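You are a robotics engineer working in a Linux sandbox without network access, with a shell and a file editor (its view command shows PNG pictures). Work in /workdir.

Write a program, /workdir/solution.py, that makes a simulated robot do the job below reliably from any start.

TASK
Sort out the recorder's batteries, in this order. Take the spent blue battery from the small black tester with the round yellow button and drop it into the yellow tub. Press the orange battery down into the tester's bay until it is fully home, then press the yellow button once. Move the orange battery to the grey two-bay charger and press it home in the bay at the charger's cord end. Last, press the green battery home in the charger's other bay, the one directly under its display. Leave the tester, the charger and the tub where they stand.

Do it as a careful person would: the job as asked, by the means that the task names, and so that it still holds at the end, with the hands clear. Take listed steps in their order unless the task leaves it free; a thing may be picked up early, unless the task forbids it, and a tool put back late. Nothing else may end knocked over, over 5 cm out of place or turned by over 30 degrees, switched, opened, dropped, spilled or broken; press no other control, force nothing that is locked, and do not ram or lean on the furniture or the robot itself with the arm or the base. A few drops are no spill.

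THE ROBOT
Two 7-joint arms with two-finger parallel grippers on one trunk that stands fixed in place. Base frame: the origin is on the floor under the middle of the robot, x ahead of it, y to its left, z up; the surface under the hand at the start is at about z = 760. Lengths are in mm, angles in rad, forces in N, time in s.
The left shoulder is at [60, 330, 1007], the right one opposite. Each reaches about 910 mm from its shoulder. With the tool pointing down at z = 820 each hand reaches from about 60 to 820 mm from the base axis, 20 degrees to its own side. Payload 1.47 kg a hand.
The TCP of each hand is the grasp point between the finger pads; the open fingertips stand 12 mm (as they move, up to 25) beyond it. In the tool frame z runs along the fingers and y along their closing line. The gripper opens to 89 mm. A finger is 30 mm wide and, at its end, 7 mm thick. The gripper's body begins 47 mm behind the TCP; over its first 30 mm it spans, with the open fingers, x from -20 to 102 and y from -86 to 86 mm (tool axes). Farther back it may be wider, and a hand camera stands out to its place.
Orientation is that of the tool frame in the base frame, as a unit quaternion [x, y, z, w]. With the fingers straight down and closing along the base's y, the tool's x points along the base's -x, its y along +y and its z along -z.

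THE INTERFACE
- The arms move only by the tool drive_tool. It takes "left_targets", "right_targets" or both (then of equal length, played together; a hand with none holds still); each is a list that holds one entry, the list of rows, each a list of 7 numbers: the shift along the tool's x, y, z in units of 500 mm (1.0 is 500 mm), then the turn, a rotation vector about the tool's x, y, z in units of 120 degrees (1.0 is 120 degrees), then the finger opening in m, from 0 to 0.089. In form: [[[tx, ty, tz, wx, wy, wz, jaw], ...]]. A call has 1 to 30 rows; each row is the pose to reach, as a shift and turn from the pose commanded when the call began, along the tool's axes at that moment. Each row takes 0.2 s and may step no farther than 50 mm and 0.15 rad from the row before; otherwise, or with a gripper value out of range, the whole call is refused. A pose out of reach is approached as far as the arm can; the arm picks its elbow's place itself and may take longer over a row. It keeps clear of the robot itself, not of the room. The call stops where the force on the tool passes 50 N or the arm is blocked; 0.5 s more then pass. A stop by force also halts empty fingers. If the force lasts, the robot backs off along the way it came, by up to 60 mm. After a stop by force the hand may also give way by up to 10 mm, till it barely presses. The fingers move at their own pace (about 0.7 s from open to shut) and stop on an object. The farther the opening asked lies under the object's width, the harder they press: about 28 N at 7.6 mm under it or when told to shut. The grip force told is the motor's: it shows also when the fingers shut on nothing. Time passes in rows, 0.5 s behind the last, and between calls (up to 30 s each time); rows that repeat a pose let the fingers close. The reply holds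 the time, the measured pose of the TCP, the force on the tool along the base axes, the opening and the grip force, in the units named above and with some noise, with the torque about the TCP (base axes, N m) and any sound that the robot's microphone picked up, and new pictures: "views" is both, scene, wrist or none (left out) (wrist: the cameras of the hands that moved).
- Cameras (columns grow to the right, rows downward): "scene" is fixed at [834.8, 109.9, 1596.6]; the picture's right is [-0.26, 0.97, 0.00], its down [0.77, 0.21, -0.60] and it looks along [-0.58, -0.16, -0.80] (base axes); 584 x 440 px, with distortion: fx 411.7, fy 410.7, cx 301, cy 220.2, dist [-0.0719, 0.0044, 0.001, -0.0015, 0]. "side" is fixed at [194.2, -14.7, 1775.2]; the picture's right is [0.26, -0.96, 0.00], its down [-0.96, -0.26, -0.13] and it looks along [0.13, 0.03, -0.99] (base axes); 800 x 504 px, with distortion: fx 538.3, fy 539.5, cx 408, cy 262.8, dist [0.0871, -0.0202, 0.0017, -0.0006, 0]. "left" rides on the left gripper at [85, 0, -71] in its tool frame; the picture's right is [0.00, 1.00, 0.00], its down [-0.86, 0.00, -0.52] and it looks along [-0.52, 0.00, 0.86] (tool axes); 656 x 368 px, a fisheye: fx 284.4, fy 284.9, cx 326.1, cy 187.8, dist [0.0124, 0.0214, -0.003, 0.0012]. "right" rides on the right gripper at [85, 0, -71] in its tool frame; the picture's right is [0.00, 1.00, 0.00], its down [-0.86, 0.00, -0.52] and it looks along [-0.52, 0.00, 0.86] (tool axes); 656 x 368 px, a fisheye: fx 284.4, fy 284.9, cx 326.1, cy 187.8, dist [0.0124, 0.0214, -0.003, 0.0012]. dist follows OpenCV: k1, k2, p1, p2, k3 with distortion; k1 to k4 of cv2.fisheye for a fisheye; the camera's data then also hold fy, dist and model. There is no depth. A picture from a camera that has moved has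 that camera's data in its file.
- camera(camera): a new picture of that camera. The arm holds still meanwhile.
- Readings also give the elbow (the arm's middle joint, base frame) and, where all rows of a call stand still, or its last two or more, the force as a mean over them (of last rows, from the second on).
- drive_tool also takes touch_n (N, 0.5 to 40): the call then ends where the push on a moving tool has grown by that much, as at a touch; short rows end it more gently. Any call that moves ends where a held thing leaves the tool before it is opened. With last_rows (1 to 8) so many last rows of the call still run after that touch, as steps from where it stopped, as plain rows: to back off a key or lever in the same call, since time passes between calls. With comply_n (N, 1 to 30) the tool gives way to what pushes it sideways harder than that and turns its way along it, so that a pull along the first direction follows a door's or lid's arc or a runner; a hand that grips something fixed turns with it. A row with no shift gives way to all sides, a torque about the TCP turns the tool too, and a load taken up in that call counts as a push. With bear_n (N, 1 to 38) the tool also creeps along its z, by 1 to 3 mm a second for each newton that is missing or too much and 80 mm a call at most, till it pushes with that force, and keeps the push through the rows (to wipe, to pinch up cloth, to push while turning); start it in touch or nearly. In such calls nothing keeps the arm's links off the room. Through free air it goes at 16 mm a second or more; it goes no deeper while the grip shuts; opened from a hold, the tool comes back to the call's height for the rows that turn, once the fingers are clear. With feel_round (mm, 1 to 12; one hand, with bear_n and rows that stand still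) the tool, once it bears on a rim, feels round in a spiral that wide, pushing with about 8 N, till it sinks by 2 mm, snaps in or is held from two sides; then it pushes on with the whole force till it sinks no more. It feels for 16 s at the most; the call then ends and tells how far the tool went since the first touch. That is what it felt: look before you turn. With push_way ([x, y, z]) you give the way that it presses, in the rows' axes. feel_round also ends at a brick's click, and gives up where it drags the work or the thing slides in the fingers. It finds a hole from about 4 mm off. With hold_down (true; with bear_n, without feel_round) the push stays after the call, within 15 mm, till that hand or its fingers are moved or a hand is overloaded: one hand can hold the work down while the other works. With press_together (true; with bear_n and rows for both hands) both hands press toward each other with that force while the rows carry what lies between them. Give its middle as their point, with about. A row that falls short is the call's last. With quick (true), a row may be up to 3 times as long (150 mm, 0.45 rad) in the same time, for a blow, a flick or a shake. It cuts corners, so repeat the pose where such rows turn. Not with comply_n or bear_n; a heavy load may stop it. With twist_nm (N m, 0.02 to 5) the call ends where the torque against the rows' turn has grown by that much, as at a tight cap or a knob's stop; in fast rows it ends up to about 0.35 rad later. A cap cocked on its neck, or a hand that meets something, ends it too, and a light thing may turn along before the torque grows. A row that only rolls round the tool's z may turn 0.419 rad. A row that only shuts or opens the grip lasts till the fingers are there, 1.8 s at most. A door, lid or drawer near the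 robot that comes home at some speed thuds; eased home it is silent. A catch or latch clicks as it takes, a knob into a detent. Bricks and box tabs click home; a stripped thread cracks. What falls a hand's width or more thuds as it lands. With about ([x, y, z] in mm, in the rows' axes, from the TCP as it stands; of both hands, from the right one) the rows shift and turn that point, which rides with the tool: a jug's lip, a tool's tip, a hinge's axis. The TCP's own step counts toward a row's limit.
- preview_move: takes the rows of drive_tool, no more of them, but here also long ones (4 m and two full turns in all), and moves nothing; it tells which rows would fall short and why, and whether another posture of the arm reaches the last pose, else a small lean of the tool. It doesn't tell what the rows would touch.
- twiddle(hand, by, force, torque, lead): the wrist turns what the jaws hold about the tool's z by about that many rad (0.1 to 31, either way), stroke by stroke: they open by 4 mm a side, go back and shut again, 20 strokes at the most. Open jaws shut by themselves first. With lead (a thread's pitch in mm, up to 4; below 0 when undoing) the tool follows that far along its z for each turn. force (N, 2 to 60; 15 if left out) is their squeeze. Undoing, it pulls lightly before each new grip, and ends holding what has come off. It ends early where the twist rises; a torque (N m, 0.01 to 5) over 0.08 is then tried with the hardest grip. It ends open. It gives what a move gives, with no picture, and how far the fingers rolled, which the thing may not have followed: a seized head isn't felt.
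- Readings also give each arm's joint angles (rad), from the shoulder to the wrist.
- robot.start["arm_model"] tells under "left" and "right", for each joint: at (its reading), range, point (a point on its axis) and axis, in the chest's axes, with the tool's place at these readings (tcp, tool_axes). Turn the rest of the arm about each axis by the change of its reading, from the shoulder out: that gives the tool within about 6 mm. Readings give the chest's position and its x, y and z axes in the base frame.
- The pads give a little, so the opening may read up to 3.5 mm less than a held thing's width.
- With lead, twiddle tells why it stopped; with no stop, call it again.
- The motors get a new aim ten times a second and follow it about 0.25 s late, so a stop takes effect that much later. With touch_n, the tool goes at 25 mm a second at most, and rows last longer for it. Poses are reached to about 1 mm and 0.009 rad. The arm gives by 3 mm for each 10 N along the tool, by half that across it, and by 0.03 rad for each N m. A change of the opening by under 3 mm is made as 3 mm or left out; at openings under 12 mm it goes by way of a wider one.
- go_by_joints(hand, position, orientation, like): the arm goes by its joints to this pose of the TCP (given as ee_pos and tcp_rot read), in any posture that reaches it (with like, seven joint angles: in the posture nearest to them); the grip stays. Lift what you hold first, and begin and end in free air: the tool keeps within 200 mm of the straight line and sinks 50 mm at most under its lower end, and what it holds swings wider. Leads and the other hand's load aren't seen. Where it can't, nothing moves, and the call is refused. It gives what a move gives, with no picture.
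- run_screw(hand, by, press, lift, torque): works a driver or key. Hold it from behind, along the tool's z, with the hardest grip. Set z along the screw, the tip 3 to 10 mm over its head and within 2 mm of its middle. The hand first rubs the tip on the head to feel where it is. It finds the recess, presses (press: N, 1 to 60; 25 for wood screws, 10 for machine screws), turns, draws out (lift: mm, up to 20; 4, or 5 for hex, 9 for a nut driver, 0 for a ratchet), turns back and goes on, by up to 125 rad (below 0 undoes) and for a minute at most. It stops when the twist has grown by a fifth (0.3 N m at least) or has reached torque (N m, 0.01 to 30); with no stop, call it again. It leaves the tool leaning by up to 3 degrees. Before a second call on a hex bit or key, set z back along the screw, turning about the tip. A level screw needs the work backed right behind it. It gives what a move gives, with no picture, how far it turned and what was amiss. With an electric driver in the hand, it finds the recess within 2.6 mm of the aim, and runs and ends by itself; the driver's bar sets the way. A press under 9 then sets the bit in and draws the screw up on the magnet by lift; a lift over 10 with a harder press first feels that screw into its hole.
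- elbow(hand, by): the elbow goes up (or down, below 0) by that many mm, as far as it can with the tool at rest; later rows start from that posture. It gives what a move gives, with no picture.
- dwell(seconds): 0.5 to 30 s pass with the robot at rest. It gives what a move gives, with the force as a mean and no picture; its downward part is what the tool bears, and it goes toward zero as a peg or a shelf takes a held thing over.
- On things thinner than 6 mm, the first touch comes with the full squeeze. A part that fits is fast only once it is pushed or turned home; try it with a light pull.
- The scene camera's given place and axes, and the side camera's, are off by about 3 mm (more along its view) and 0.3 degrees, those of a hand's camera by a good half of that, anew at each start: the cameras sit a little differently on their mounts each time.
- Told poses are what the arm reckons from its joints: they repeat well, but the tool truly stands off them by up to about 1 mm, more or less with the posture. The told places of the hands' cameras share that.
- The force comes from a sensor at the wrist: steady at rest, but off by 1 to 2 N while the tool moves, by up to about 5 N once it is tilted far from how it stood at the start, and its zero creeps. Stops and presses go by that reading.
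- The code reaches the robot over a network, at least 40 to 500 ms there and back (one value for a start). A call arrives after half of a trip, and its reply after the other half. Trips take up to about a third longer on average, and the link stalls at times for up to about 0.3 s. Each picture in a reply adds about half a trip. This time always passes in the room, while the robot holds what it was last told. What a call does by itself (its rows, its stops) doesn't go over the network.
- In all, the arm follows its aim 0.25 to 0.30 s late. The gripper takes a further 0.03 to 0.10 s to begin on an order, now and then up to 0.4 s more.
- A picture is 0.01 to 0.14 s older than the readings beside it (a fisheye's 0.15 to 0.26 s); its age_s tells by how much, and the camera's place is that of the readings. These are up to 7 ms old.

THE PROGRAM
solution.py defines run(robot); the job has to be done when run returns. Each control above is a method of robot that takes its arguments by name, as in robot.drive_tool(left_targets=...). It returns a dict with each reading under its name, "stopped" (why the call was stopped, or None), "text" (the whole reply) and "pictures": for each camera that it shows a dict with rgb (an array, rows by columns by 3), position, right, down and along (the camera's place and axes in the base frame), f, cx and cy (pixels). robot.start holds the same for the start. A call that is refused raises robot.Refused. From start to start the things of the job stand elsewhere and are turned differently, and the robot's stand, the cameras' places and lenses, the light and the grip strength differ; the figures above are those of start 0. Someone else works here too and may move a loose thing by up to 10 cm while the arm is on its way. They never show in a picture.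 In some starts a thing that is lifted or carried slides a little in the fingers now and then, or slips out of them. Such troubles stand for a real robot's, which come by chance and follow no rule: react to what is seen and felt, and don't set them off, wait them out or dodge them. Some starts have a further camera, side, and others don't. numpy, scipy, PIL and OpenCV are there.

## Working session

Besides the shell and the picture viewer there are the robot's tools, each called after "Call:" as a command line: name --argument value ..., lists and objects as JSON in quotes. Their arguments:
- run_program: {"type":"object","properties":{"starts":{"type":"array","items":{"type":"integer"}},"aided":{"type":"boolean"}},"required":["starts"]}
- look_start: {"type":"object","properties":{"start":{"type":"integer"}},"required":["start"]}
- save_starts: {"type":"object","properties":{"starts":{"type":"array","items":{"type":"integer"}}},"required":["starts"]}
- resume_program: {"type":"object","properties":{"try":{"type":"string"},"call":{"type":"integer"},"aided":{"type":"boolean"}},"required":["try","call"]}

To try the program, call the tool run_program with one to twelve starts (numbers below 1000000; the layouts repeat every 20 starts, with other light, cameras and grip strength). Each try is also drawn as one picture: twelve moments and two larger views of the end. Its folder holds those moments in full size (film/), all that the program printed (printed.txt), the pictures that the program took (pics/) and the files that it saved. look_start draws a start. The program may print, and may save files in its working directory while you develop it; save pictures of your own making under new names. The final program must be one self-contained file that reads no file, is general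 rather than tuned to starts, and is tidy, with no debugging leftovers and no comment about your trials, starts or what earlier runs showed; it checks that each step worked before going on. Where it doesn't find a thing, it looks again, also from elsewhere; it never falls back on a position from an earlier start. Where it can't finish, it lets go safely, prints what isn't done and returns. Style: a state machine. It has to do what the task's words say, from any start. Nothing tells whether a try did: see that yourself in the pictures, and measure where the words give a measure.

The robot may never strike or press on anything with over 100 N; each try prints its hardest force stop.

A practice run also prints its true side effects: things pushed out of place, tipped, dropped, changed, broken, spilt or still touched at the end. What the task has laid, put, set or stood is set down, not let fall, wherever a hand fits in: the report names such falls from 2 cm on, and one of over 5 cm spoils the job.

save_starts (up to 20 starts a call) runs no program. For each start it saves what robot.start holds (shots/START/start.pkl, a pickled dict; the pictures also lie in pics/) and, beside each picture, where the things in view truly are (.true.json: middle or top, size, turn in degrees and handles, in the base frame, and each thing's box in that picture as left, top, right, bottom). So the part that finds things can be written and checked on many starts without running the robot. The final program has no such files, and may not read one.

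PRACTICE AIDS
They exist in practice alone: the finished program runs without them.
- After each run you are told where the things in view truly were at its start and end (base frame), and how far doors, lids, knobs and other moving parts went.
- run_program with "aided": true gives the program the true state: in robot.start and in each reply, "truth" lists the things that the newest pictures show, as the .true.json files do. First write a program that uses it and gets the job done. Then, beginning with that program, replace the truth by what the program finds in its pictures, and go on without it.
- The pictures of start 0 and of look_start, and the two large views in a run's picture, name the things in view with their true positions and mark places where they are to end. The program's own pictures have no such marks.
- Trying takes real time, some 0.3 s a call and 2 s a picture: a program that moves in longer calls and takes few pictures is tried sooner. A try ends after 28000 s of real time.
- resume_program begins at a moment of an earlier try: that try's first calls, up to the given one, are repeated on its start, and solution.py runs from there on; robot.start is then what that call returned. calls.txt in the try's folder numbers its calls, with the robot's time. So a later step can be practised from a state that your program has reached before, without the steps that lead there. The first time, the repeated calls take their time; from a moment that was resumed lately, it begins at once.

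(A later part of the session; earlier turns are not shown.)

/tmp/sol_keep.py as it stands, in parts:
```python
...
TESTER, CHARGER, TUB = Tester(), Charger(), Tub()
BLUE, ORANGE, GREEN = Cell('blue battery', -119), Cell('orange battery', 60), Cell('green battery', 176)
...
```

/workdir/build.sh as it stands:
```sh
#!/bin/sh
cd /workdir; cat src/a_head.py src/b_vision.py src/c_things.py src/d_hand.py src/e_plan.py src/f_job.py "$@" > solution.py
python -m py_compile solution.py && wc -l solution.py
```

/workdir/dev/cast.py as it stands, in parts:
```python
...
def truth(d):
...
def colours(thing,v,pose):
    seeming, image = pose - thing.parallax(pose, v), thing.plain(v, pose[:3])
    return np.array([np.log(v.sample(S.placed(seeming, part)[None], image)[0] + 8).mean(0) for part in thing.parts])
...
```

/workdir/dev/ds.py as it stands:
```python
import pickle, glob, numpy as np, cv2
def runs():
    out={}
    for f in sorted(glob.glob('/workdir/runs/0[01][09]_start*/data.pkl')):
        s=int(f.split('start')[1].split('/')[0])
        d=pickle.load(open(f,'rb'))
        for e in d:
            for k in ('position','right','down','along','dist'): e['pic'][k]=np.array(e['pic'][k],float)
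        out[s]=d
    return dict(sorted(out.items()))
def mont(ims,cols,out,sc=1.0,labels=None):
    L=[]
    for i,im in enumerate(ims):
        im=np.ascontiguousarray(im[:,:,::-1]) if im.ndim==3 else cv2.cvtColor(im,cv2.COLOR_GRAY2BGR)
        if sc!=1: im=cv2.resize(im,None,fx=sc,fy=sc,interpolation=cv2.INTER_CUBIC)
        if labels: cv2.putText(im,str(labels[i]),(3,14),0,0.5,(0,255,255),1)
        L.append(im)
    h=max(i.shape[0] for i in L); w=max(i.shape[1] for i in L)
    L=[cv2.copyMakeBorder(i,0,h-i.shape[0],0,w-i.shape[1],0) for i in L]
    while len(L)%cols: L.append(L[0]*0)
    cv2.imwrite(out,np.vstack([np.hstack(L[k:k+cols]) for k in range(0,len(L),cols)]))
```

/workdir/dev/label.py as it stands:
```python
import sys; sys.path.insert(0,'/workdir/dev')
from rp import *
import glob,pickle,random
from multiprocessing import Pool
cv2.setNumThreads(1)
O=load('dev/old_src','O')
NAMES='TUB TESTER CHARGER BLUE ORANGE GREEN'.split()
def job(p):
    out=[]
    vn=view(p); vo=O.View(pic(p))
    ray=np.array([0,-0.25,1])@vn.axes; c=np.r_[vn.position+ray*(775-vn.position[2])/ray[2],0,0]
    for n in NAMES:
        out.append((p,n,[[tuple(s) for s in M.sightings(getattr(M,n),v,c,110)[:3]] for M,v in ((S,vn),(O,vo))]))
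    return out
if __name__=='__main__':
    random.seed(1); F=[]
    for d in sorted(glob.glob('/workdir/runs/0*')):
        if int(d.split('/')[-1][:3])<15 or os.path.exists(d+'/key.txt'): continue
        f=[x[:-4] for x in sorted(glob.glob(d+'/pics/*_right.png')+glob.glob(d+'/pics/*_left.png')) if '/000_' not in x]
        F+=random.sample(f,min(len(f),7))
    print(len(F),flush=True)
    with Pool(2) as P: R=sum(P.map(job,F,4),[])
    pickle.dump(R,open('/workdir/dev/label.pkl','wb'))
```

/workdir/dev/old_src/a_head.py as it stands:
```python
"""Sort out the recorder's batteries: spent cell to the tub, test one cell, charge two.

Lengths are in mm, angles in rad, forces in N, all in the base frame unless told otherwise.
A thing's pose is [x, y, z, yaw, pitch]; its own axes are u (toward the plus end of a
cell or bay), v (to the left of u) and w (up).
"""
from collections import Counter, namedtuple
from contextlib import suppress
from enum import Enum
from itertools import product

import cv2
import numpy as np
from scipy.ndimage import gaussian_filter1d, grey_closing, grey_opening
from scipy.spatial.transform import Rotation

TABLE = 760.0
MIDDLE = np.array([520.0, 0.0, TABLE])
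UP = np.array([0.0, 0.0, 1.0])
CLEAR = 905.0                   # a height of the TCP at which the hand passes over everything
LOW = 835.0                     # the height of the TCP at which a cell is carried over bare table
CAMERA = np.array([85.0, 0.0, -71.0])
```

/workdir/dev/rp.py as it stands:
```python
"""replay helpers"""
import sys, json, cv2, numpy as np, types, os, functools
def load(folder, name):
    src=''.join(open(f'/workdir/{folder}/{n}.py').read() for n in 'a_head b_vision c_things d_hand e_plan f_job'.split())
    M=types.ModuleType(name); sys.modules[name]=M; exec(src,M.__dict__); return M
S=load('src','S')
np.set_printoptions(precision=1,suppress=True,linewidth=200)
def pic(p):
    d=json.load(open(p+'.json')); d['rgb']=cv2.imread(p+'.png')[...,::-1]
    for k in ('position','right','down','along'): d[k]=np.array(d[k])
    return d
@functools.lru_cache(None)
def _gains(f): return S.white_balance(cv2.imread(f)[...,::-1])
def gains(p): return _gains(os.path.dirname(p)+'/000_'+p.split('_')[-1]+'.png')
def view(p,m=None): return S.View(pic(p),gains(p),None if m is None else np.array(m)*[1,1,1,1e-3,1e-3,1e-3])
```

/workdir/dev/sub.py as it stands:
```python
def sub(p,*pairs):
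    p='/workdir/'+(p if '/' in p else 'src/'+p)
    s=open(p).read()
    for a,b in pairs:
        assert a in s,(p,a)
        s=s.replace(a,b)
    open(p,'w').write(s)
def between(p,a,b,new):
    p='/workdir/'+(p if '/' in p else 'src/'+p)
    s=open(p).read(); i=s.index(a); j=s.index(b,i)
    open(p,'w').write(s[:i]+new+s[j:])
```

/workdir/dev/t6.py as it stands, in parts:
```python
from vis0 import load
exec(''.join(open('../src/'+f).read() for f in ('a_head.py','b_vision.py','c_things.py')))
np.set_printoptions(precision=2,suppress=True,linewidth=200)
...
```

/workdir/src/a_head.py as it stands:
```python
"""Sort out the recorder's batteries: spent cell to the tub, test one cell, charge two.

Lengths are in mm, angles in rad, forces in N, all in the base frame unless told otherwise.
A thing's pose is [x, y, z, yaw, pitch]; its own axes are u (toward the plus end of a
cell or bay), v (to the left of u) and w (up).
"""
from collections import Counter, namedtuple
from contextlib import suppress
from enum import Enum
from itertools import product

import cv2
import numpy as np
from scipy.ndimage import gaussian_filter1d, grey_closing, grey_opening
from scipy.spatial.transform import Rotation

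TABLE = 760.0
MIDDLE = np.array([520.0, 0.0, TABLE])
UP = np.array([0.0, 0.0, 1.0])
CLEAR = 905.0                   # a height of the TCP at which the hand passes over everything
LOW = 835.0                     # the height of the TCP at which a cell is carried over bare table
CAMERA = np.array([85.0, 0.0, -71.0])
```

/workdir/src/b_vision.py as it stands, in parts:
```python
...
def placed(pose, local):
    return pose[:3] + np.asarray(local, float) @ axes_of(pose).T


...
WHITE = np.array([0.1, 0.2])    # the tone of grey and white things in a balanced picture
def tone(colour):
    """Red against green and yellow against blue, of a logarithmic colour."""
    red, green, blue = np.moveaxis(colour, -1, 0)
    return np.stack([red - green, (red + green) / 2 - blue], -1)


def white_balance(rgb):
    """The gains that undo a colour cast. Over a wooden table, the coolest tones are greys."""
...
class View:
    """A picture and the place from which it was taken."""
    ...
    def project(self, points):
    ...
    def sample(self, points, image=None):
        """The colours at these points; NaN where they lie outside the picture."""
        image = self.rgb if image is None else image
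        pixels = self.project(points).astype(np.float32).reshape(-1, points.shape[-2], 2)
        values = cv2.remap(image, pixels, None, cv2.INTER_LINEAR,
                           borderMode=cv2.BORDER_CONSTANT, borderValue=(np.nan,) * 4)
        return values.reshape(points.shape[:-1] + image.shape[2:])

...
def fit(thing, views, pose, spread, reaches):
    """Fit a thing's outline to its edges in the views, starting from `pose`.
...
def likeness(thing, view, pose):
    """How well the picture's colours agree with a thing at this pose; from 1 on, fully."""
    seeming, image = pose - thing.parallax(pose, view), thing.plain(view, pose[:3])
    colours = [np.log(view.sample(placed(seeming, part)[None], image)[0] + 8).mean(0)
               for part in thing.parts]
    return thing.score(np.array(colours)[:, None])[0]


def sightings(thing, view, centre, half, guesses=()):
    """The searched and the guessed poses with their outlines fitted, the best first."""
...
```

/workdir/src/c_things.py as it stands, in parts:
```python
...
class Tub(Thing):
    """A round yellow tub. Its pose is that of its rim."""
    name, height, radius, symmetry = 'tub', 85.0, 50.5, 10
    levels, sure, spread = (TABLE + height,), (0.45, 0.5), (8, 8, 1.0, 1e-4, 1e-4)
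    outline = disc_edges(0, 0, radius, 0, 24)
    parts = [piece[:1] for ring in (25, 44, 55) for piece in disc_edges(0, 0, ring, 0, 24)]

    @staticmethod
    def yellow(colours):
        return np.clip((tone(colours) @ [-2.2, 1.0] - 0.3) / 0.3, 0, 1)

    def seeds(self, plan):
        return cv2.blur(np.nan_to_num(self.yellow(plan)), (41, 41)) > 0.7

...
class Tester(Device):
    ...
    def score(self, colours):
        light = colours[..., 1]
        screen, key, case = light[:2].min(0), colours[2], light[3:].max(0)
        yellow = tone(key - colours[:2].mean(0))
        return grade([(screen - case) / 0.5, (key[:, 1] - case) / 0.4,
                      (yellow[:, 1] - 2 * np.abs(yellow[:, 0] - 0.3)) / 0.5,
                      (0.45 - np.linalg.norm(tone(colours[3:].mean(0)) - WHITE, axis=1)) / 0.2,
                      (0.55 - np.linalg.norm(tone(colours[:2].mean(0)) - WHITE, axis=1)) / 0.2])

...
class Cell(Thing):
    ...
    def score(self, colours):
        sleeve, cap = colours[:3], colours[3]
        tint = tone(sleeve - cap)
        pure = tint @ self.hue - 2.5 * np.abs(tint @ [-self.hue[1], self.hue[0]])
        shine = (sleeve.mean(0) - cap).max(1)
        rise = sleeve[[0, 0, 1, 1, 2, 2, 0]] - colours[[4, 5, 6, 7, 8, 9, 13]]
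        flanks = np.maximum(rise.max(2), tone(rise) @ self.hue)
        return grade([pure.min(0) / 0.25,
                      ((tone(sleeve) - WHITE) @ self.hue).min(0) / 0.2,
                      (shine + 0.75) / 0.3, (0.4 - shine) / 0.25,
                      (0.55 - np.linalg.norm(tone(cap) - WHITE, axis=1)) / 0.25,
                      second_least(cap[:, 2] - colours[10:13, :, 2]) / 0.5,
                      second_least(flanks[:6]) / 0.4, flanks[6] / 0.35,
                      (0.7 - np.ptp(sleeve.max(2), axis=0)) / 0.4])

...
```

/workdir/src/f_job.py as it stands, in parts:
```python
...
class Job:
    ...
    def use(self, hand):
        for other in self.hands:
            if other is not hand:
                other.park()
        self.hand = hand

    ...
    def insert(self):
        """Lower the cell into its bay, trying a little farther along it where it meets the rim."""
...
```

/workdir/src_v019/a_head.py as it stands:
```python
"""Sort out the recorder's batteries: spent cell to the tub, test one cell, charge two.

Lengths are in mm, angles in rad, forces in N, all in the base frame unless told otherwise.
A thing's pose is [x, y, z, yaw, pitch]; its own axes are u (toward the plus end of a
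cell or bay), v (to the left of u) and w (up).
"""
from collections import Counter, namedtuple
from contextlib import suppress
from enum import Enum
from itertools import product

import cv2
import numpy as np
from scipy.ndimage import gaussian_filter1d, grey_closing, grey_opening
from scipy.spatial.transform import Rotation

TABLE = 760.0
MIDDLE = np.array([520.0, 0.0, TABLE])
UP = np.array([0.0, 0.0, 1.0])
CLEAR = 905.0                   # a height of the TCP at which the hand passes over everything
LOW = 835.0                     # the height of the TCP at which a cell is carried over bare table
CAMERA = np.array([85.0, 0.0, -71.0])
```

```bash
cd /workdir && cat > dev/perturb.py <<'E'
import sys; sys.path.insert(0,'/workdir/dev')
from rp import *
import pickle,collections,random
from multiprocessing import Pool
cv2.setNumThreads(1)
def first(n,L):
    th=getattr(S,n)
    for p,s,u in L:
        if s>=th.sure[0] and u>=th.sure[1]: return p,s,u
PERT={'none':lambda x:x,'dark':lambda x:x*0.5,'bright':lambda x:x*1.7,'blur':lambda x:cv2.GaussianBlur(x,(0,0),1.1),
      'noise':lambda x:x+np.random.default_rng(0).normal(0,6,x.shape),'warm':lambda x:x*[1.3,1,0.72],'cool':lambda x:x*[0.72,1,1.3],'green':lambda x:x*[0.8,1.1,0.8],
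      'flat':lambda x:255*(x/255)**0.7,'hard':lambda x:255*(x/255)**1.35*1.3}
if len(sys.argv)>1: PERT={k:PERT[k] for k in sys.argv[1].split(',')}
def job(a):
    p,n,pose=a; d=pic(p); first_rgb=cv2.imread(os.path.dirname(p)+'/000_'+p.split('_')[-1]+'.png')[...,::-1]; out={}
    for k,f in PERT.items():
        g=lambda x:np.clip(f(x.astype(np.float32)),0,255).round().astype(np.uint8)
        v=S.View(dict(d,rgb=g(d['rgb'])),S.white_balance(g(first_rgb)))
        L=S.sightings(getattr(S,n),v,pose+[20,-15,0,0,0],110)
        r=first(n,L)
        out[k]=('miss',L and (round(L[0].score,2),round(L[0].support,2))) if r is None else ('ok',0) if np.linalg.norm(r[0][:2]-pose[:2])<3 else ('far',np.linalg.norm(r[0][:2]-pose[:2]).round(1))
    return p,n,out
if __name__=='__main__':
    R=pickle.load(open('/workdir/dev/label.pkl','rb')); random.seed(2); C=collections.defaultdict(list)
    for p,n,(N,O) in R:
        a,b=first(n,N),first(n,O)
        if a is None or b is None or np.linalg.norm(a[0][:2]-b[0][:2])>2: continue
        px=view(p).project(a[0][None,:3])[0]
        if abs(px[0]-326)<60 and 60<px[1]<170: C[n].append((p,n,a[0]))
    J=sum((random.sample(v,min(len(v),30)) for v in C.values()),[])
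    with Pool(2) as P: res=P.map(job,J,2)
    pickle.dump(res,open('/tmp/pert.pkl','wb'))
    for n in C:
        print(n,sum(r[1]==n for r in res))
        for k in PERT:
            bad=[(r[0][14:].replace('/pics',''),*r[2][k]) for r in res if r[1]==n and r[2][k][0]!='ok']
            if bad: print('   ',k,len(bad),[(b[0],b[1],np.array(b[2],float).tolist()) for b in bad[:4]])
E
OMP_NUM_THREADS=1 OPENBLAS_NUM_THREADS=1 timeout 570 python dev/perturb.py
```

```text
CHARGER 30
    noise 1 [('031_start69/045_left', 'miss', [0.69, 0.38])]
    flat 1 [('031_start69/045_left', 'miss', [0.5, 0.31])]
    hard 1 [('031_start69/045_left', 'miss', [0.13, 0.38])]
TESTER 30
    bright 8 [('016_start5/121_right', 'miss', [0.41, 1.0]), ('021_start49/276_right', 'miss', [0.32, 1.0]), ('018_start4/121_right', 'miss', []), ('018_start4/066_right', 'miss', [0.16, 0.92])]
    warm 2 [('018_start4/121_right', 'miss', [0.55, 1.0]), ('018_start4/066_right', 'miss', [0.59, 1.0])]
    flat 1 [('018_start4/121_right', 'miss', [0.41, 1.0])]
ORANGE 30
    bright 3 [('021_start52/146_right', 'miss', [0.78, 0.65]), ('027_start67/097_right', 'far', 38.7), ('034_start82/121_right', 'miss', [0.52, 1.0])]
    flat 1 [('032_start73/233_left', 'miss', [0.91, 0.65])]
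BLUE 30
    dark 1 [('020_start47/092_right', 'miss', [0.58, 1.0])]
    blur 2 [('032_start75/122_right', 'miss', [0.09, 1.0]), ('020_start47/092_right', 'miss', [0.43, 1.0])]
    noise 1 [('032_start75/122_right', 'miss', [0.54, 0.9])]
    warm 4 [('027_start67/074_right', 'miss', [0.48, 0.92]), ('021_start49/163_right', 'far', 3.1), ('018_start4/066_right', 'miss', [0.54, 0.92]), ('020_start33/071_right', 'miss', [0.6, 0.92])]
    cool 2 [('032_start75/122_right', 'miss', [0.37, 1.0]), ('020_start47/092_right', 'miss', [0.36, 1.0])]
    flat 2 [('020_start47/092_right', 'miss', [0.57, 1.0]), ('021_start49/163_right', 'miss', [0.73, 0.63])]
GREEN 30
    bright 23 [('019_start21/202_right', 'miss', [0.36, 0.65]), ('017_start1/228_right', 'miss', [0.08, 0.67]), ('023_start58/250_left', 'miss', [0.41, 0.62]), ('016_start8/210_left', 'miss', [0.73, 0.55])]
    blur 1 [('019_start26/178_right', 'miss', [0.28, 0.28])]
    warm 3 [('019_start21/202_right', 'miss', [0.43, 1.0]), ('018_start18/201_left', 'miss', [0.44, 0.65]), ('018_start18/228_left', 'miss', [0.49, 0.37])]
    cool 2 [('017_start6/218_right', 'miss', [0.94, 0.67]), ('019_start26/178_right', 'miss', [0.28, 0.67])]
    flat 1 [('017_start6/218_right', 'miss', [0.71, 0.67])]
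    hard 4 [('023_start58/250_left', 'miss', [1.2, 0.62]), ('034_start83/209_left', 'miss', [0.54, 1.0]), ('018_start18/201_left', 'miss', [0.16, 0.9]), ('019_start26/178_right', 'miss', [0.34, 0.48])]
TUB 30
    dark 2 [('017_start11/090_right', 'miss', [0.13, 0.09]), ('016_start5/091_right', 'miss', [])]
    noise 2 [('017_start11/090_right', 'miss', [0.45, 0.22]), ('016_start5/091_right', 'miss', [0.29, 0.53])]
    warm 3 [('017_start11/090_right', 'miss', [0.34, 0.17]), ('016_start5/091_right', 'miss', [0.34, 0.07]), ('019_start22/090_right', 'miss', [0.92, 0.23])]
    green 3 [('017_start11/090_right', 'miss', [0.3, 0.12]), ('016_start5/091_right', 'miss', []), ('019_start22/090_right', 'miss', [0.37, 0.14])]
    hard 7 [('017_start11/090_right', 'miss', [0.28, 0.14]), ('016_start5/091_right', 'miss', []), ('019_start22/090_right', 'miss', [0.78, 0.3]), ('017_start1/090_right', 'miss', [0.39, 0.1])]
```

```bash
cd /workdir && cat > /tmp/a.py <<'E'
import sys; sys.path.insert(0,'/workdir/dev')
from rp import *
from ds import mont
import pickle
np.set_printoptions(precision=2)
R=pickle.load(open('/workdir/dev/label.pkl','rb'))
lab={(p,n):N for p,n,(N,O) in R}
res=pickle.load(open('/tmp/pert.pkl','rb'))
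last={}; g0=S.grade
def g(m): last['m']=np.array(m)[:,0]; return g0(m)
S.grade=g
ims=[];labs=[]
for name in ('GREEN','TESTER'):
  for p,n,out in [r for r in res if r[1]==name and r[2]['bright'][0]!='ok'][:8]:
    th=getattr(S,n); pose=next(q for q,s,u in lab[p,n] if s>=th.sure[0] and u>=th.sure[1])
    for k in (1,1.3,1.7):
        d=pic(p); d['rgb']=np.clip(d['rgb']*float(k),0,255); v=S.View(d,gains(p))
        f=S.fit(th,[v],pose,th.spread,(4,2.5,1.5)); sc=S.likeness(th,v,pose)
        print(p[14:],k,round(sc,2),round(f.support,2),last['m'])
        gg=np.stack(np.meshgrid(np.linspace(-45,45,225),np.linspace(25,-25,125),[0]),-1)[:,:,0]
        ims.append(np.clip(np.nan_to_num(v.sample(S.placed(pose,gg))),0,255).astype(np.uint8)); labs.append(f'{k} {sc:.2f} {f.support:.2f}')
mont(ims,6,'/workdir/v/a.png',1,labs)
E
python /tmp/a.py
```

```text
019_start21/pics/202_right 1 1.18 1.0 [1.52 2.54 1.45 2.86 2.04 1.04 1.25 1.6  1.56]
019_start21/pics/202_right 1.3 0.65 1.0 [0.48 2.48 1.77 2.48 1.94 0.96 1.22 1.62 1.6 ]
019_start21/pics/202_right 1.7 -0.06 1.0 [-0.2   2.26  2.28  1.86  1.64  0.65  1.11  1.47  1.66]
017_start1/pics/228_right 1 1.27 1.0 [2.03 2.73 1.12 3.25 1.96 3.98 3.41 3.95 1.53]
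017_start1/pics/228_right 1.3 1.2 1.0 [0.95 2.77 1.29 3.05 1.97 4.12 3.5  4.2  1.54]
017_start1/pics/228_right 1.7 -0.3 1.0 [-0.53  2.54  1.86  2.37  1.44  4.09  3.43  4.42  1.62]
023_start58/pics/250_left 1 1.19 0.72 [1.46 2.24 1.78 2.46 1.87 1.86 1.84 1.86 1.42]
023_start58/pics/250_left 1.3 1.19 0.72 [1.46 2.29 1.77 2.47 1.85 1.91 1.89 1.91 1.42]
023_start58/pics/250_left 1.7 0.83 0.7 [0.65 2.12 1.83 2.4  2.07 1.96 1.89 1.93 1.49]
016_start8/pics/210_left 1 1.18 1.0 [1.81 2.69 1.31 3.03 1.93 1.07 1.33 1.73 1.62]
016_start8/pics/210_left 1.3 1.18 1.0 [1.2  2.69 1.47 2.84 2.09 1.06 1.33 1.76 1.64]
016_start8/pics/210_left 1.7 0.15 1.0 [-0.01  2.53  1.93  2.29  1.68  0.92  1.25  1.68  1.7 ]
021_start54/pics/253_right 1 1.26 1.0 [1.62 2.54 1.06 3.32 1.96 4.24 3.5  3.4  1.55]
021_start54/pics/253_right 1.3 1.25 1.0 [1.04 2.58 1.09 3.3  1.96 4.43 3.61 3.51 1.55]
021_start54/pics/253_right 1.7 -0.65 1.0 [-0.87  2.53  1.58  2.71  1.45  4.56  3.74  3.56  1.58]
034_start80/pics/192_left 1 1.25 1.0 [1.87 2.52 1.45 2.86 1.92 3.27 2.85 4.39 1.52]
034_start80/pics/192_left 1.3 1.24 1.0 [1.28 2.57 1.53 2.76 2.03 3.37 2.92 4.55 1.51]
034_start80/pics/192_left 1.7 -0.03 1.0 [-0.25  2.51  1.97  2.24  1.63  3.38  2.92  4.62  1.51]
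018_start18/pics/201_left 1 1.18 0.9 [1.22 2.19 1.43 2.89 1.97 1.69 1.63 1.86 1.64]
018_start18/pics/201_left 1.3 0.31 0.9 [0.15 2.07 1.63 2.65 1.92 1.67 1.56 1.84 1.67]
018_start18/pics/201_left 1.7 -0.27 0.72 [-0.43  1.89  1.95  2.26  1.61  1.47  1.5   1.77  1.73]
034_start84/pics/205_left 1 1.17 1.0 [1.43 2.32 1.39 2.93 1.89 1.06 1.15 1.55 1.65]
034_start84/pics/205_left 1.3 1.17 1.0 [1.4  2.36 1.38 2.95 1.88 1.08 1.18 1.59 1.65]
034_start84/pics/205_left 1.7 -0.12 1.0 [-0.28  2.38  1.55  2.74  1.75  1.09  1.19  1.62  1.67]
016_start5/pics/121_right 1 1.17 1.0 [1.37 1.47 1.24 2.15 2.25]
016_start5/pics/121_right 1.3 1.17 1.0 [1.39 1.5  1.26 2.12 2.24]
016_start5/pics/121_right 1.7 0.41 1.0 [1.29 1.52 0.26 2.09 2.23]
021_start49/pics/276_right 1 1.17 1.0 [1.4  1.52 1.29 2.1  2.29]
021_start49/pics/276_right 1.3 1.17 1.0 [1.43 1.54 1.1  2.06 2.29]
021_start49/pics/276_right 1.7 0.33 1.0 [1.23 1.54 0.18 2.03 2.13]
018_start4/pics/121_right 1 1.06 1.0 [1.3  1.4  0.9  2.1  2.31]
018_start4/pics/121_right 1.3 0.31 1.0 [1.02 1.28 0.17 2.08 2.01]
018_start4/pics/121_right 1.7 -0.07 0.92 [ 0.51  0.64 -0.16  2.06  1.64]
018_start4/pics/066_right 1 1.17 1.0 [1.35 1.46 1.29 2.11 2.3 ]
018_start4/pics/066_right 1.3 0.48 1.0 [1.26 1.48 0.33 2.08 2.29]
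018_start4/pics/066_right 1.7 0.19 0.92 [0.75 0.94 0.08 2.06 1.64]
019_start21/pics/131_right 1 1.19 1.0 [1.63 1.73 1.61 2.1  2.28]
019_start21/pics/131_right 1.3 1.17 1.0 [1.65 1.75 0.99 2.07 2.28]
019_start21/pics/131_right 1.7 0.53 1.0 [1.18 1.47 0.38 2.06 1.97]
031_start72/pics/066_right 1 1.17 1.0 [1.41 1.5  1.38 2.11 2.26]
031_start72/pics/066_right 1.3 1.17 1.0 [1.43 1.52 1.29 2.08 2.25]
031_start72/pics/066_right 1.7 0.41 1.0 [1.2  1.49 0.26 2.05 2.3 ]
019_start26/pics/066_right 1 1.17 1.0 [1.39 1.5  1.32 2.12 2.25]
019_start26/pics/066_right 1.3 1.17 1.0 [1.42 1.53 1.33 2.09 2.24]
019_start26/pics/066_right 1.7 0.5 1.0 [1.33 1.55 0.35 2.06 2.18]
034_start82/pics/121_right 1 1.17 1.0 [1.45 1.56 1.29 2.17 2.27]
034_start82/pics/121_right 1.3 1.02 1.0 [1.47 1.59 0.85 2.13 2.26]
034_start82/pics/121_right 1.7 0.29 1.0 [1.2  1.5  0.15 2.1  1.94]
```

View /workdir/v/a.png

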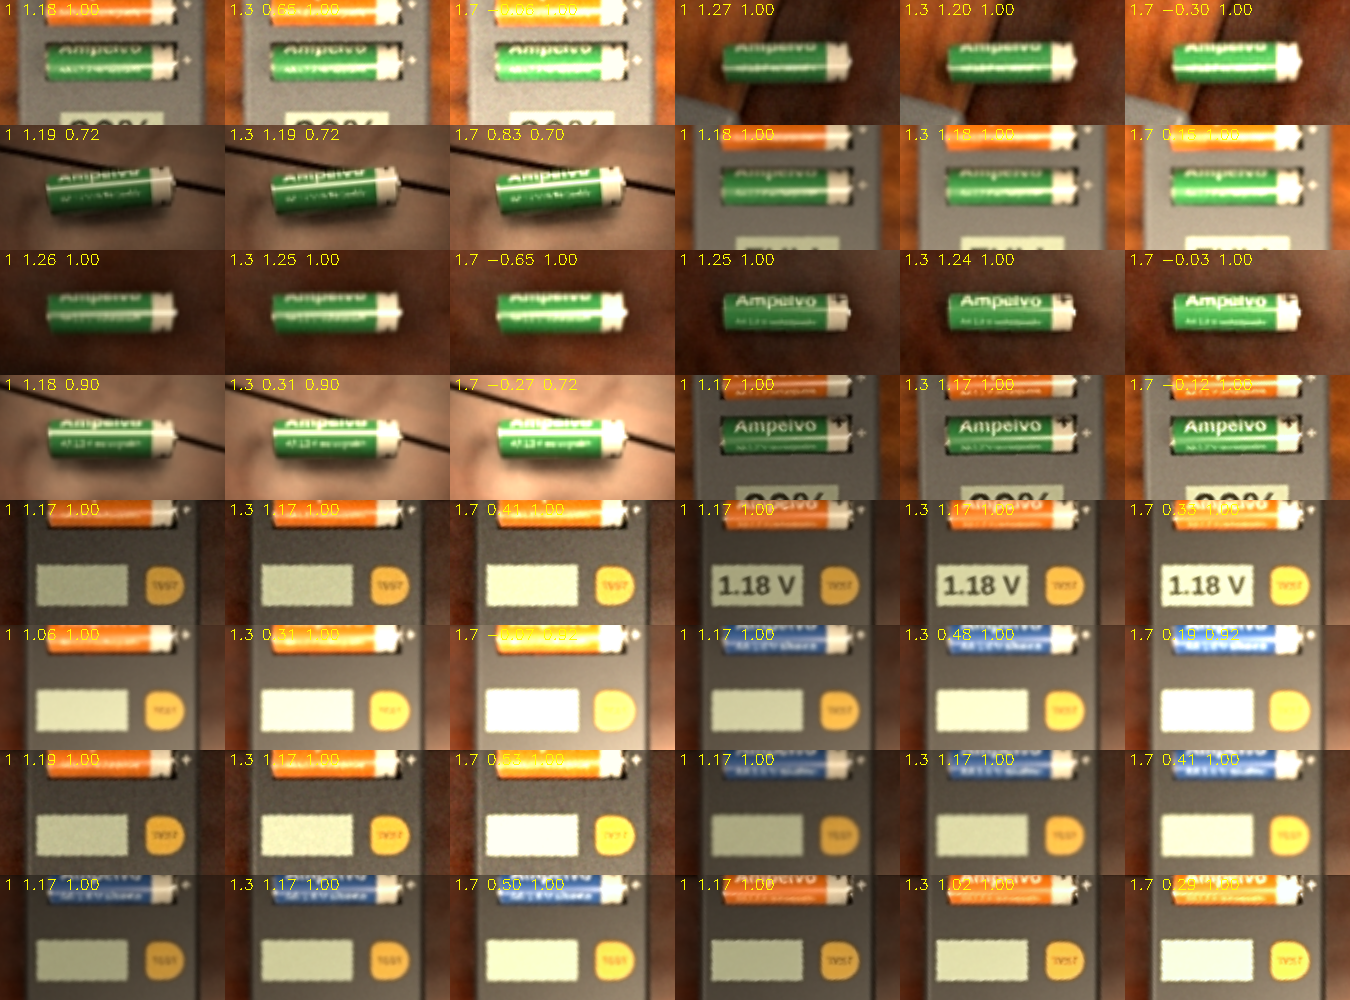

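```bash
cd /workdir && cat > /tmp/a.py <<'E'
import sys; sys.path.insert(0,'/workdir/dev')
from cast import *
import pickle,collections
np.set_printoptions(precision=2)
R=pickle.load(open('/workdir/dev/label.pkl','rb'))
D=collections.defaultdict(list)
for p,n,(N,O) in R:
    if n in('TUB','CHARGER'): continue
    th=getattr(S,n); pose=next((q for q,s,u in N if s>=th.sure[0] and u>=0.8),None)
    if pose is None: continue
    d0=pic(p)
    for k in (0.55,1,1.3,1.7):
        d=dict(d0,rgb=np.clip(d0['rgb']*float(k),0,255)); v=S.View(d,gains(p))
        D[n,k].append(colours(th,v,pose))
pickle.dump(dict(D),open('/tmp/cols.pkl','wb'))
pc=lambda x:np.nanpercentile(x,[0,2,50,98,100])
for (n,k),C in sorted(D.items()):
    C=np.array(C)
    if n=='TESTER':
        for nm,t in (('disp',S.tone(C[:,2]-C[:,:2].mean(1))),('white',S.tone(C[:,2])-S.WHITE)): print(n,k,nm,len(C),pc(t[:,0]),pc(t[:,1]))
    else:
        h=getattr(S,n).hue
        for nm,t in (('cap',S.tone(C[:,:3]-C[:,3:4])),('white',S.tone(C[:,:3])-S.WHITE)):
            print(n,k,nm,len(C),'along',pc(t@h),'angle',pc(np.degrees(np.arctan2(t@[-h[1],h[0]],t@h))))
        print('      cap',pc(S.tone(C[:,3])[:,0]),pc(S.tone(C[:,3])[:,1]))
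E
python /tmp/a.py
```

```text
BLUE 0.55 cap 151 along [0.31 0.34 0.47 0.72 1.04] angle [-1.64 -1.14  2.69  5.96 11.77]
BLUE 0.55 white 151 along [0.1  0.14 0.43 0.68 0.76] angle [-24.94 -16.22   0.3    2.92   4.41]
      cap [0.06 0.06 0.1  0.17 0.18] [0.17 0.19 0.24 0.46 0.51]
BLUE 1 cap 151 along [0.32 0.36 0.5  0.78 1.13] angle [-2.8  -1.73  2.6   6.17 11.83]
BLUE 1 white 151 along [0.08 0.13 0.45 0.73 0.82] angle [-32.78 -21.17  -0.2    2.65   3.07]
      cap [0.06 0.06 0.11 0.18 0.19] [0.18 0.2  0.25 0.5  0.54]
BLUE 1.3 cap 151 along [0.19 0.28 0.47 0.79 1.16] angle [-4.82 -3.47  3.18  9.94 12.75]
BLUE 1.3 white 151 along [0.08 0.13 0.45 0.74 0.83] angle [-35.83 -22.9   -0.38   2.61   3.01]
      cap [-0.03  0.01  0.08  0.19  0.19] [0.03 0.07 0.22 0.51 0.55]
BLUE 1.7 cap 151 along [0.13 0.19 0.38 0.73 1.14] angle [-14.7  -11.81   1.19  14.3   20.46]
BLUE 1.7 white 151 along [0.07 0.12 0.45 0.75 0.85] angle [-38.58 -24.41  -0.9    2.63   3.05]
      cap [-0.07 -0.04  0.04  0.25  0.29] [-0.06 -0.02  0.1   0.52  0.56]
GREEN 0.55 cap 178 along [0.23 0.29 0.46 0.65 0.71] angle [-12.18  -6.19  -1.43   2.1    7.4 ]
GREEN 0.55 white 178 along [0.25 0.31 0.47 0.65 0.71] angle [-18.37 -15.22  -8.88  -5.47  -3.43]
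      cap [0.05 0.07 0.1  0.12 0.14] [0.22 0.23 0.26 0.29 0.31]
GREEN 1 cap 178 along [0.24 0.31 0.5  0.7  0.78] angle [-15.99  -7.77  -2.51   1.55   7.22]
GREEN 1 white 178 along [0.26 0.33 0.5  0.7  0.78] angle [-23.02 -18.25 -10.81  -7.06  -5.05]
      cap [0.06 0.07 0.1  0.12 0.14] [0.23 0.24 0.27 0.31 0.34]
GREEN 1.3 cap 178 along [0.25 0.29 0.48 0.69 0.8 ] angle [-30.73 -21.38  -6.92   0.56   7.17]
GREEN 1.3 white 178 along [0.27 0.33 0.51 0.72 0.8 ] angle [-24.52 -19.23 -11.21  -6.89  -0.38]
      cap [-0.02  0.01  0.08  0.12  0.17] [0.12 0.14 0.25 0.31 0.34]
GREEN 1.7 cap 178 along [0.2  0.24 0.43 0.67 0.77] angle [-48.8  -40.76 -21.64  -3.58   8.19]
GREEN 1.7 white 178 along [0.25 0.3  0.5  0.72 0.82] angle [-25.8  -18.82 -10.16  -2.58   7.45]
      cap [-0.08 -0.03  0.04  0.09  0.28] [-0.02  0.01  0.12  0.28  0.35]
ORANGE 0.55 cap 390 along [0.41 0.56 0.91 1.22 1.32] angle [-7.09 -4.88  1.7   6.49  8.08]
ORANGE 0.55 white 390 along [0.5  0.67 1.01 1.33 1.44] angle [-5.07 -3.3   2.45  6.47  9.52]
      cap [0.05 0.09 0.13 0.19 0.23] [0.2  0.24 0.29 0.36 0.42]
ORANGE 1 cap 390 along [0.44 0.61 1.02 1.39 1.51] angle [-6.42 -3.86  3.46  8.39  9.85]
ORANGE 1 white 390 along [0.54 0.72 1.13 1.51 1.65] angle [-4.31 -2.34  4.04  8.31 10.89]
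      cap [0.06 0.09 0.14 0.2  0.24] [0.21 0.25 0.3  0.39 0.45]
ORANGE 1.3 cap 390 along [0.42 0.61 1.05 1.46 1.6 ] angle [-4.87 -2.55  4.96 12.61 19.89]
ORANGE 1.3 white 390 along [0.38 0.63 1.13 1.58 1.76] angle [-2.87 -0.49  6.13 15.49 25.79]
      cap [-0.01  0.01  0.11  0.2   0.22] [0.06 0.12 0.29 0.39 0.46]
ORANGE 1.7 cap 390 along [0.31 0.53 1.04 1.52 1.71] angle [-2.41  2.48 11.49 23.86 31.53]
ORANGE 1.7 white 390 along [0.16 0.42 1.   1.56 1.86] angle [-0.35  3.78 13.88 30.6  47.93]
      cap [-0.06 -0.03  0.04  0.17  0.27] [-0.04  0.    0.16  0.37  0.44]
TESTER 0.55 disp 274 [0.18 0.2  0.26 0.3  0.31] [0.48 0.53 0.7  1.14 1.29]
TESTER 0.55 white 274 [0.1  0.14 0.18 0.22 0.24] [0.48 0.53 0.72 1.18 1.32]
TESTER 1 disp 274 [0.18 0.21 0.27 0.32 0.32] [0.51 0.56 0.75 1.25 1.42]
TESTER 1 white 274 [0.1  0.15 0.19 0.23 0.24] [0.52 0.58 0.78 1.31 1.47]
TESTER 1.3 disp 274 [-0.    0.01  0.25  0.32  0.35] [0.53 0.57 0.79 1.29 1.47]
TESTER 1.3 white 274 [-0.09 -0.08  0.18  0.24  0.24] [0.45 0.54 0.78 1.34 1.52]
TESTER 1.7 disp 274 [-0.   -0.    0.04  0.24  0.31] [0.4  0.51 0.79 1.29 1.48]
TESTER 1.7 white 274 [-0.17 -0.14 -0.05  0.2   0.24] [0.2  0.33 0.67 1.28 1.43]
```

```bash
cd /workdir && cp dev/label.pkl dev/label0.pkl && python - <<'E'
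import sys; sys.path.insert(0,'/workdir/dev')
from sub import *
sub('c_things.py',
("""                      (yellow[:, 1] - 2 * np.abs(yellow[:, 0] - 0.3)) / 0.5,
""","""                      yellow[:, 1] / 0.5, (0.4 - np.abs(yellow[:, 0] - 0.17)) / 0.25,
"""),
("""        sleeve, cap = colours[:3], colours[3]
        tint = tone(sleeve - cap)
""",'''        """The sleeve's tint is judged against the cap, which is ivory unless overexposed."""
        sleeve, cap = colours[:3], colours[3]
        tint = tone(sleeve) - np.maximum(tone(cap), WHITE + (0, 0.05))
'''),
("((tone(sleeve) - WHITE) @ self.hue).min(0) / 0.2,","((tone(sleeve) - WHITE) @ self.hue).min(0) / 0.15,"))
E
sed -i "s/'none':lambda x:x,/'none':lambda x:x,'b13':lambda x:x*1.35,/" dev/perturb.py
OMP_NUM_THREADS=1 OPENBLAS_NUM_THREADS=1 timeout 570 python dev/perturb.py none,b13,bright,warm,cool,hard,dark
```

```text
CHARGER 30
    hard 1 [('031_start69/045_left', 'miss', [0.13, 0.38])]
TESTER 30
ORANGE 30
    b13 1 [('021_start52/146_right', 'miss', [0.94, 0.55])]
    bright 4 [('021_start52/146_right', 'miss', [0.79, 0.65]), ('027_start67/097_right', 'far', 38.7), ('034_start82/121_right', 'miss', [1.21, 0.57]), ('020_start41/137_right', 'miss', [0.6, 1.0])]
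BLUE 30
    b13 2 [('019_start22/011_right', 'far', 3.1), ('021_start49/163_right', 'far', 3.2)]
    warm 1 [('021_start49/163_right', 'far', 3.1)]
    cool 2 [('032_start75/122_right', 'miss', [0.42, 1.0]), ('020_start47/092_right', 'miss', [0.41, 1.0])]
GREEN 30
    warm 1 [('019_start26/178_right', 'miss', [0.47, 0.8])]
    cool 1 [('019_start26/178_right', 'miss', [0.31, 0.58])]
    hard 2 [('023_start58/250_left', 'miss', [1.2, 0.62]), ('034_start83/209_left', 'miss', [0.54, 1.0])]
TUB 30
    warm 3 [('017_start11/090_right', 'miss', [0.34, 0.17]), ('016_start5/091_right', 'miss', [0.34, 0.07]), ('019_start22/090_right', 'miss', [0.92, 0.23])]
    hard 7 [('017_start11/090_right', 'miss', [0.28, 0.14]), ('016_start5/091_right', 'miss', []), ('019_start22/090_right', 'miss', [0.78, 0.3]), ('017_start1/090_right', 'miss', [0.39, 0.1])]
    dark 2 [('017_start11/090_right', 'miss', [0.13, 0.09]), ('016_start5/091_right', 'miss', [])]
```

```bash
cd /workdir && cat > /tmp/a.py <<'E'
import sys; sys.path.insert(0,'/workdir/dev')
from cast import *
from ds import mont
import pickle,collections
np.set_printoptions(precision=2)
R=pickle.load(open('/workdir/dev/label.pkl','rb'))
ims=[];labs=[];A=[]
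th=S.TUB
for p,n,(N,O) in R:
    if n!='TUB': continue
    pose=next((q for q,s,u in N if s>=th.sure[0] and u>=th.sure[1]),None)
    if pose is None: continue
    v=view(p); C=colours(th,v,pose); T=S.tone(C); A.append(T)
    if any(k in p for k in ('017_start11/pics/090','016_start5/pics/091','019_start22/pics/090','017_start1/pics/090')):
        print(p,S.likeness(th,v,pose)); print(T[:48:4].T); print(np.exp(C[:48:4,1])-8)
        ims.append(np.clip(v.rgb,0,255).astype(np.uint8)); labs.append(p[14:])
mont(ims,2,'/workdir/v/a.png',1,labs)
A=np.array(A)
import matplotlib; matplotlib.use('Agg'); import matplotlib.pyplot as plt
plt.figure(figsize=(9,9)); plt.plot(*A[:,48:].reshape(-1,2).T,'r.',ms=2); plt.plot(*A[:,:48].reshape(-1,2).T,'g.',ms=2)
x=np.array([0,.8]); plt.plot(x,2.2*x+.3,'k',x,2.2*x+.6,'k'); plt.savefig('/workdir/v/b.png')
E
python /tmp/a.py
```

```text
/workdir/runs/016_start5/pics/091_right 0.9912189960479737
[[0.31 0.41 0.35 0.27 0.27 0.31 0.32 0.27 0.27 0.22 0.27 0.36]
 [0.96 1.2  1.62 1.51 1.51 1.17 2.06 1.68 1.91 1.86 1.98 2.16]]
[ 21.54  16.16  26.33  64.56  59.68  17.73  46.12  60.56 105.72 137.16  90.42  50.32]
/workdir/runs/017_start1/pics/090_right 1.0313465489281548
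[[0.36 0.4  0.32 0.27 0.25 0.37 0.29 0.28 0.27 0.24 0.25 0.28]
 [1.36 1.33 1.59 1.57 1.66 1.06 1.96 2.03 2.03 2.   1.95 2.2 ]]
[ 18.57  18.09  26.24  58.65  69.15  20.01  53.69  90.76 110.12 126.91 124.51  88.03]
/workdir/runs/017_start11/pics/090_right 0.8931941509246827
[[0.43 0.44 0.28 0.27 0.28 0.44 0.3  0.28 0.24 0.25 0.26 0.3 ]
 [0.99 1.04 1.82 1.69 1.93 0.91 2.   1.88 1.93 2.03 1.95 2.12]]
[ 10.32  11.25  38.47  62.29  56.53   8.75  52.56  54.92  85.19 118.48 102.02  53.09]
/workdir/runs/019_start22/pics/090_right 1.1081357515123154
[[0.35 0.38 0.31 0.25 0.27 0.35 0.28 0.27 0.25 0.23 0.25 0.27]
 [1.41 1.35 1.46 1.44 1.75 1.45 1.91 1.91 1.97 1.97 1.96 2.2 ]]
[ 22.13  19.17  24.2   65.13  62.68  29.96  55.19  85.94 106.74 125.16 109.27  68.28]Traceback (most recent call last):
  File "/tmp/a.py", line 19, in <module>
    import matplotlib; matplotlib.use('Agg'); import matplotlib.pyplot as plt
    ^^^^^^^^^^^^^^^^^
ModuleNotFoundError: No module named 'matplotlib'
```

View /workdir/v/a.png

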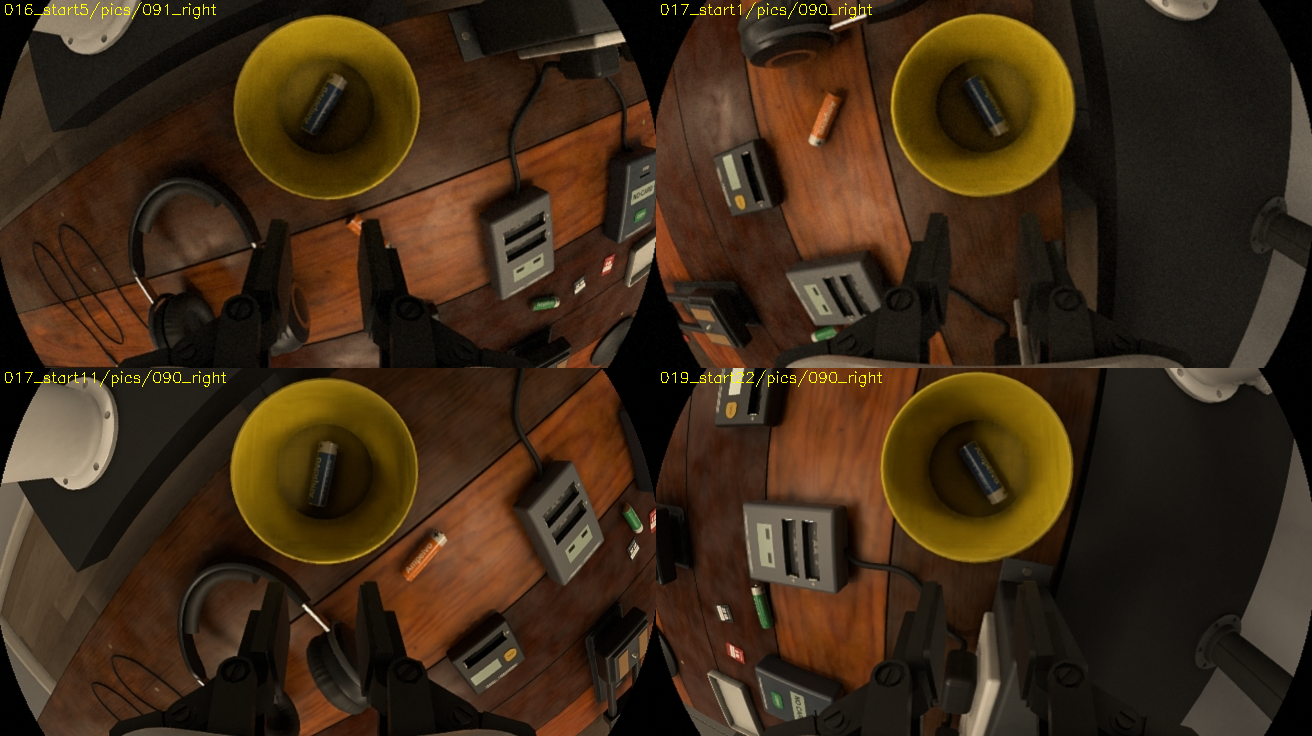

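```bash
cd /workdir && python - <<'E'
import sys; sys.path.insert(0,'/workdir/dev')
from sub import *
sub('c_things.py',
("for ring in (25, 44, 55)","for ring in (35, 45, 55)"),
("(41, 41)) > 0.7","(55, 55)) > 0.5"))
E
cat > /tmp/a.py <<'E'
import sys; sys.argv=sys.argv[:1]; sys.path.insert(0,'/workdir/dev')
from perturb import *
import time
R=pickle.load(open('/workdir/dev/label0.pkl','rb'))
J=[]
for p,n,(N,O) in R:
    if n!='TUB': continue
    a=first(n,N)
    if a is not None and a[2]>0.65: J.append((p,n,a[0]))
t=time.time()
with Pool(2) as P: res=P.map(job,J,2)
print(len(J),time.time()-t)
for k in PERT:
    bad=[(r[0][14:].replace('/pics',''),*r[2][k]) for r in res if r[2][k][0]!='ok']
    if bad: print('   ',k,len(bad),[(b[0],b[1],np.array(b[2],float).tolist()) for b in bad[:5]])
E
OMP_NUM_THREADS=1 OPENBLAS_NUM_THREADS=1 timeout 570 python /tmp/a.py
```

```text
91 42.46427512168884
    none 2 [('017_start9/085_right', 'miss', [0.68, 0.22]), ('018_start4/096_right', 'miss', [0.43, 0.7])]
    b13 2 [('017_start9/085_right', 'miss', [0.82, 0.16]), ('027_start67/097_right', 'miss', [0.86, 0.45])]
    dark 6 [('017_start9/085_right', 'miss', [0.36, 0.67]), ('018_start4/096_right', 'miss', [0.4, 0.7]), ('019_start30/108_right', 'miss', [0.41, 0.76]), ('020_start45/081_right', 'miss', [0.4, 0.64]), ('027_start63/083_right', 'miss', [0.43, 0.71])]
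    bright 3 [('017_start9/085_right', 'miss', [0.84, 0.21]), ('018_start4/082_right', 'miss', [0.6, 0.31]), ('034_start82/083_right', 'miss', [0.49, 0.36])]
    blur 2 [('017_start9/085_right', 'miss', [0.67, 0.17]), ('018_start4/096_right', 'miss', [0.44, 0.75])]
    noise 12 [('017_start11/080_right', 'miss', [0.53, 0.38]), ('017_start9/085_right', 'miss', [0.61, 0.43]), ('018_start4/082_right', 'miss', [0.55, 0.36]), ('018_start4/096_right', 'miss', [0.42, 0.81]), ('020_start41/081_right', 'miss', [0.45, 0.27])]
    warm 6 [('017_start11/080_right', 'miss', [0.54, 0.21]), ('017_start9/085_right', 'miss', [0.44, 0.74]), ('018_start4/096_right', 'miss', [0.44, 0.82]), ('018_start7/082_right', 'miss', [0.63, 0.4]), ('020_start41/081_right', 'miss', [0.58, 0.31])]
    cool 3 [('018_start4/082_right', 'miss', [0.7, 0.17]), ('018_start4/096_right', 'miss', [0.45, 0.7]), ('034_start82/083_right', 'miss', [0.54, 0.23])]
    green 6 [('017_start9/085_right', 'miss', [0.38, 0.74]), ('018_start4/096_right', 'miss', [0.44, 0.82]), ('018_start7/082_right', 'miss', [0.59, 0.28]), ('020_start41/081_right', 'miss', [0.53, 0.36]), ('020_start45/081_right', 'miss', [0.43, 0.71])]
    flat 11 [('017_start0/167_left', 'far', 3.5), ('018_start4/082_right', 'miss', [0.73, 0.17]), ('019_start26/049_left', 'far', 4.8), ('019_start28/198_left', 'far', 3.1), ('020_start41/081_right', 'miss', [0.59, 0.31])]
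    hard 8 [('017_start9/085_right', 'miss', [0.38, 0.74]), ('018_start4/082_right', 'miss', [0.75, 0.21]), ('018_start4/096_right', 'miss', [0.41, 0.81]), ('018_start7/082_right', 'miss', [0.66, 0.19]), ('020_start45/081_right', 'miss', [0.42, 0.71])]
```

```bash
cd /workdir && cat > dev/firsthint.py <<'E'
import sys; sys.path.insert(0,'/workdir/dev')
from cast import *
from multiprocessing import Pool
cv2.setNumThreads(1)
NAMES='TUB TESTER CHARGER ORANGE GREEN'.split()
def job(d):
    P=truth(d); V={c:view(f'{d}/pics/000_{c}') for c in ('scene','left','right','side') if os.path.exists(f'{d}/pics/000_{c}.png')}
    out=[]
    for n in NAMES:
        th=getattr(S,n)
        if th not in P: continue
        out.append((d.split('/')[-1],n,[(c,s.score*s.support,np.linalg.norm(s.pose[:2]-P[th][:2])) for c,v in V.items() for s in S.sightings(th,v,S.MIDDLE,450)]))
    return out
if __name__=='__main__':
    D=sorted(glob.glob('/workdir/shots/*'))
    with Pool(2) as P: R=sum(P.map(job,D,2),[])
    pickle.dump(R,open('/tmp/hint.pkl','wb'))
    for n in NAMES:
        for skip in ('','side'):
            bad=[]
            for st,m,L in R:
                L=sorted([l for l in L if l[0]!=skip and l[1]>0.3],key=lambda l:-l[1])
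                if m==n and (not L or L[0][2]>40): bad.append(st)
            print(n,'without '+skip if skip else '',sum(r[1]==n for r in R),'bad',bad)
E
export OMP_NUM_THREADS=1 OPENBLAS_NUM_THREADS=1; python dev/firsthint.py > /tmp/hint.txt 2>&1; python dev/label.py; cat /tmp/hint.txt
```

```text
Still running in the background as job /tmp/bash_jobs.1000/e2c593bebd25 (pid 11194).
```

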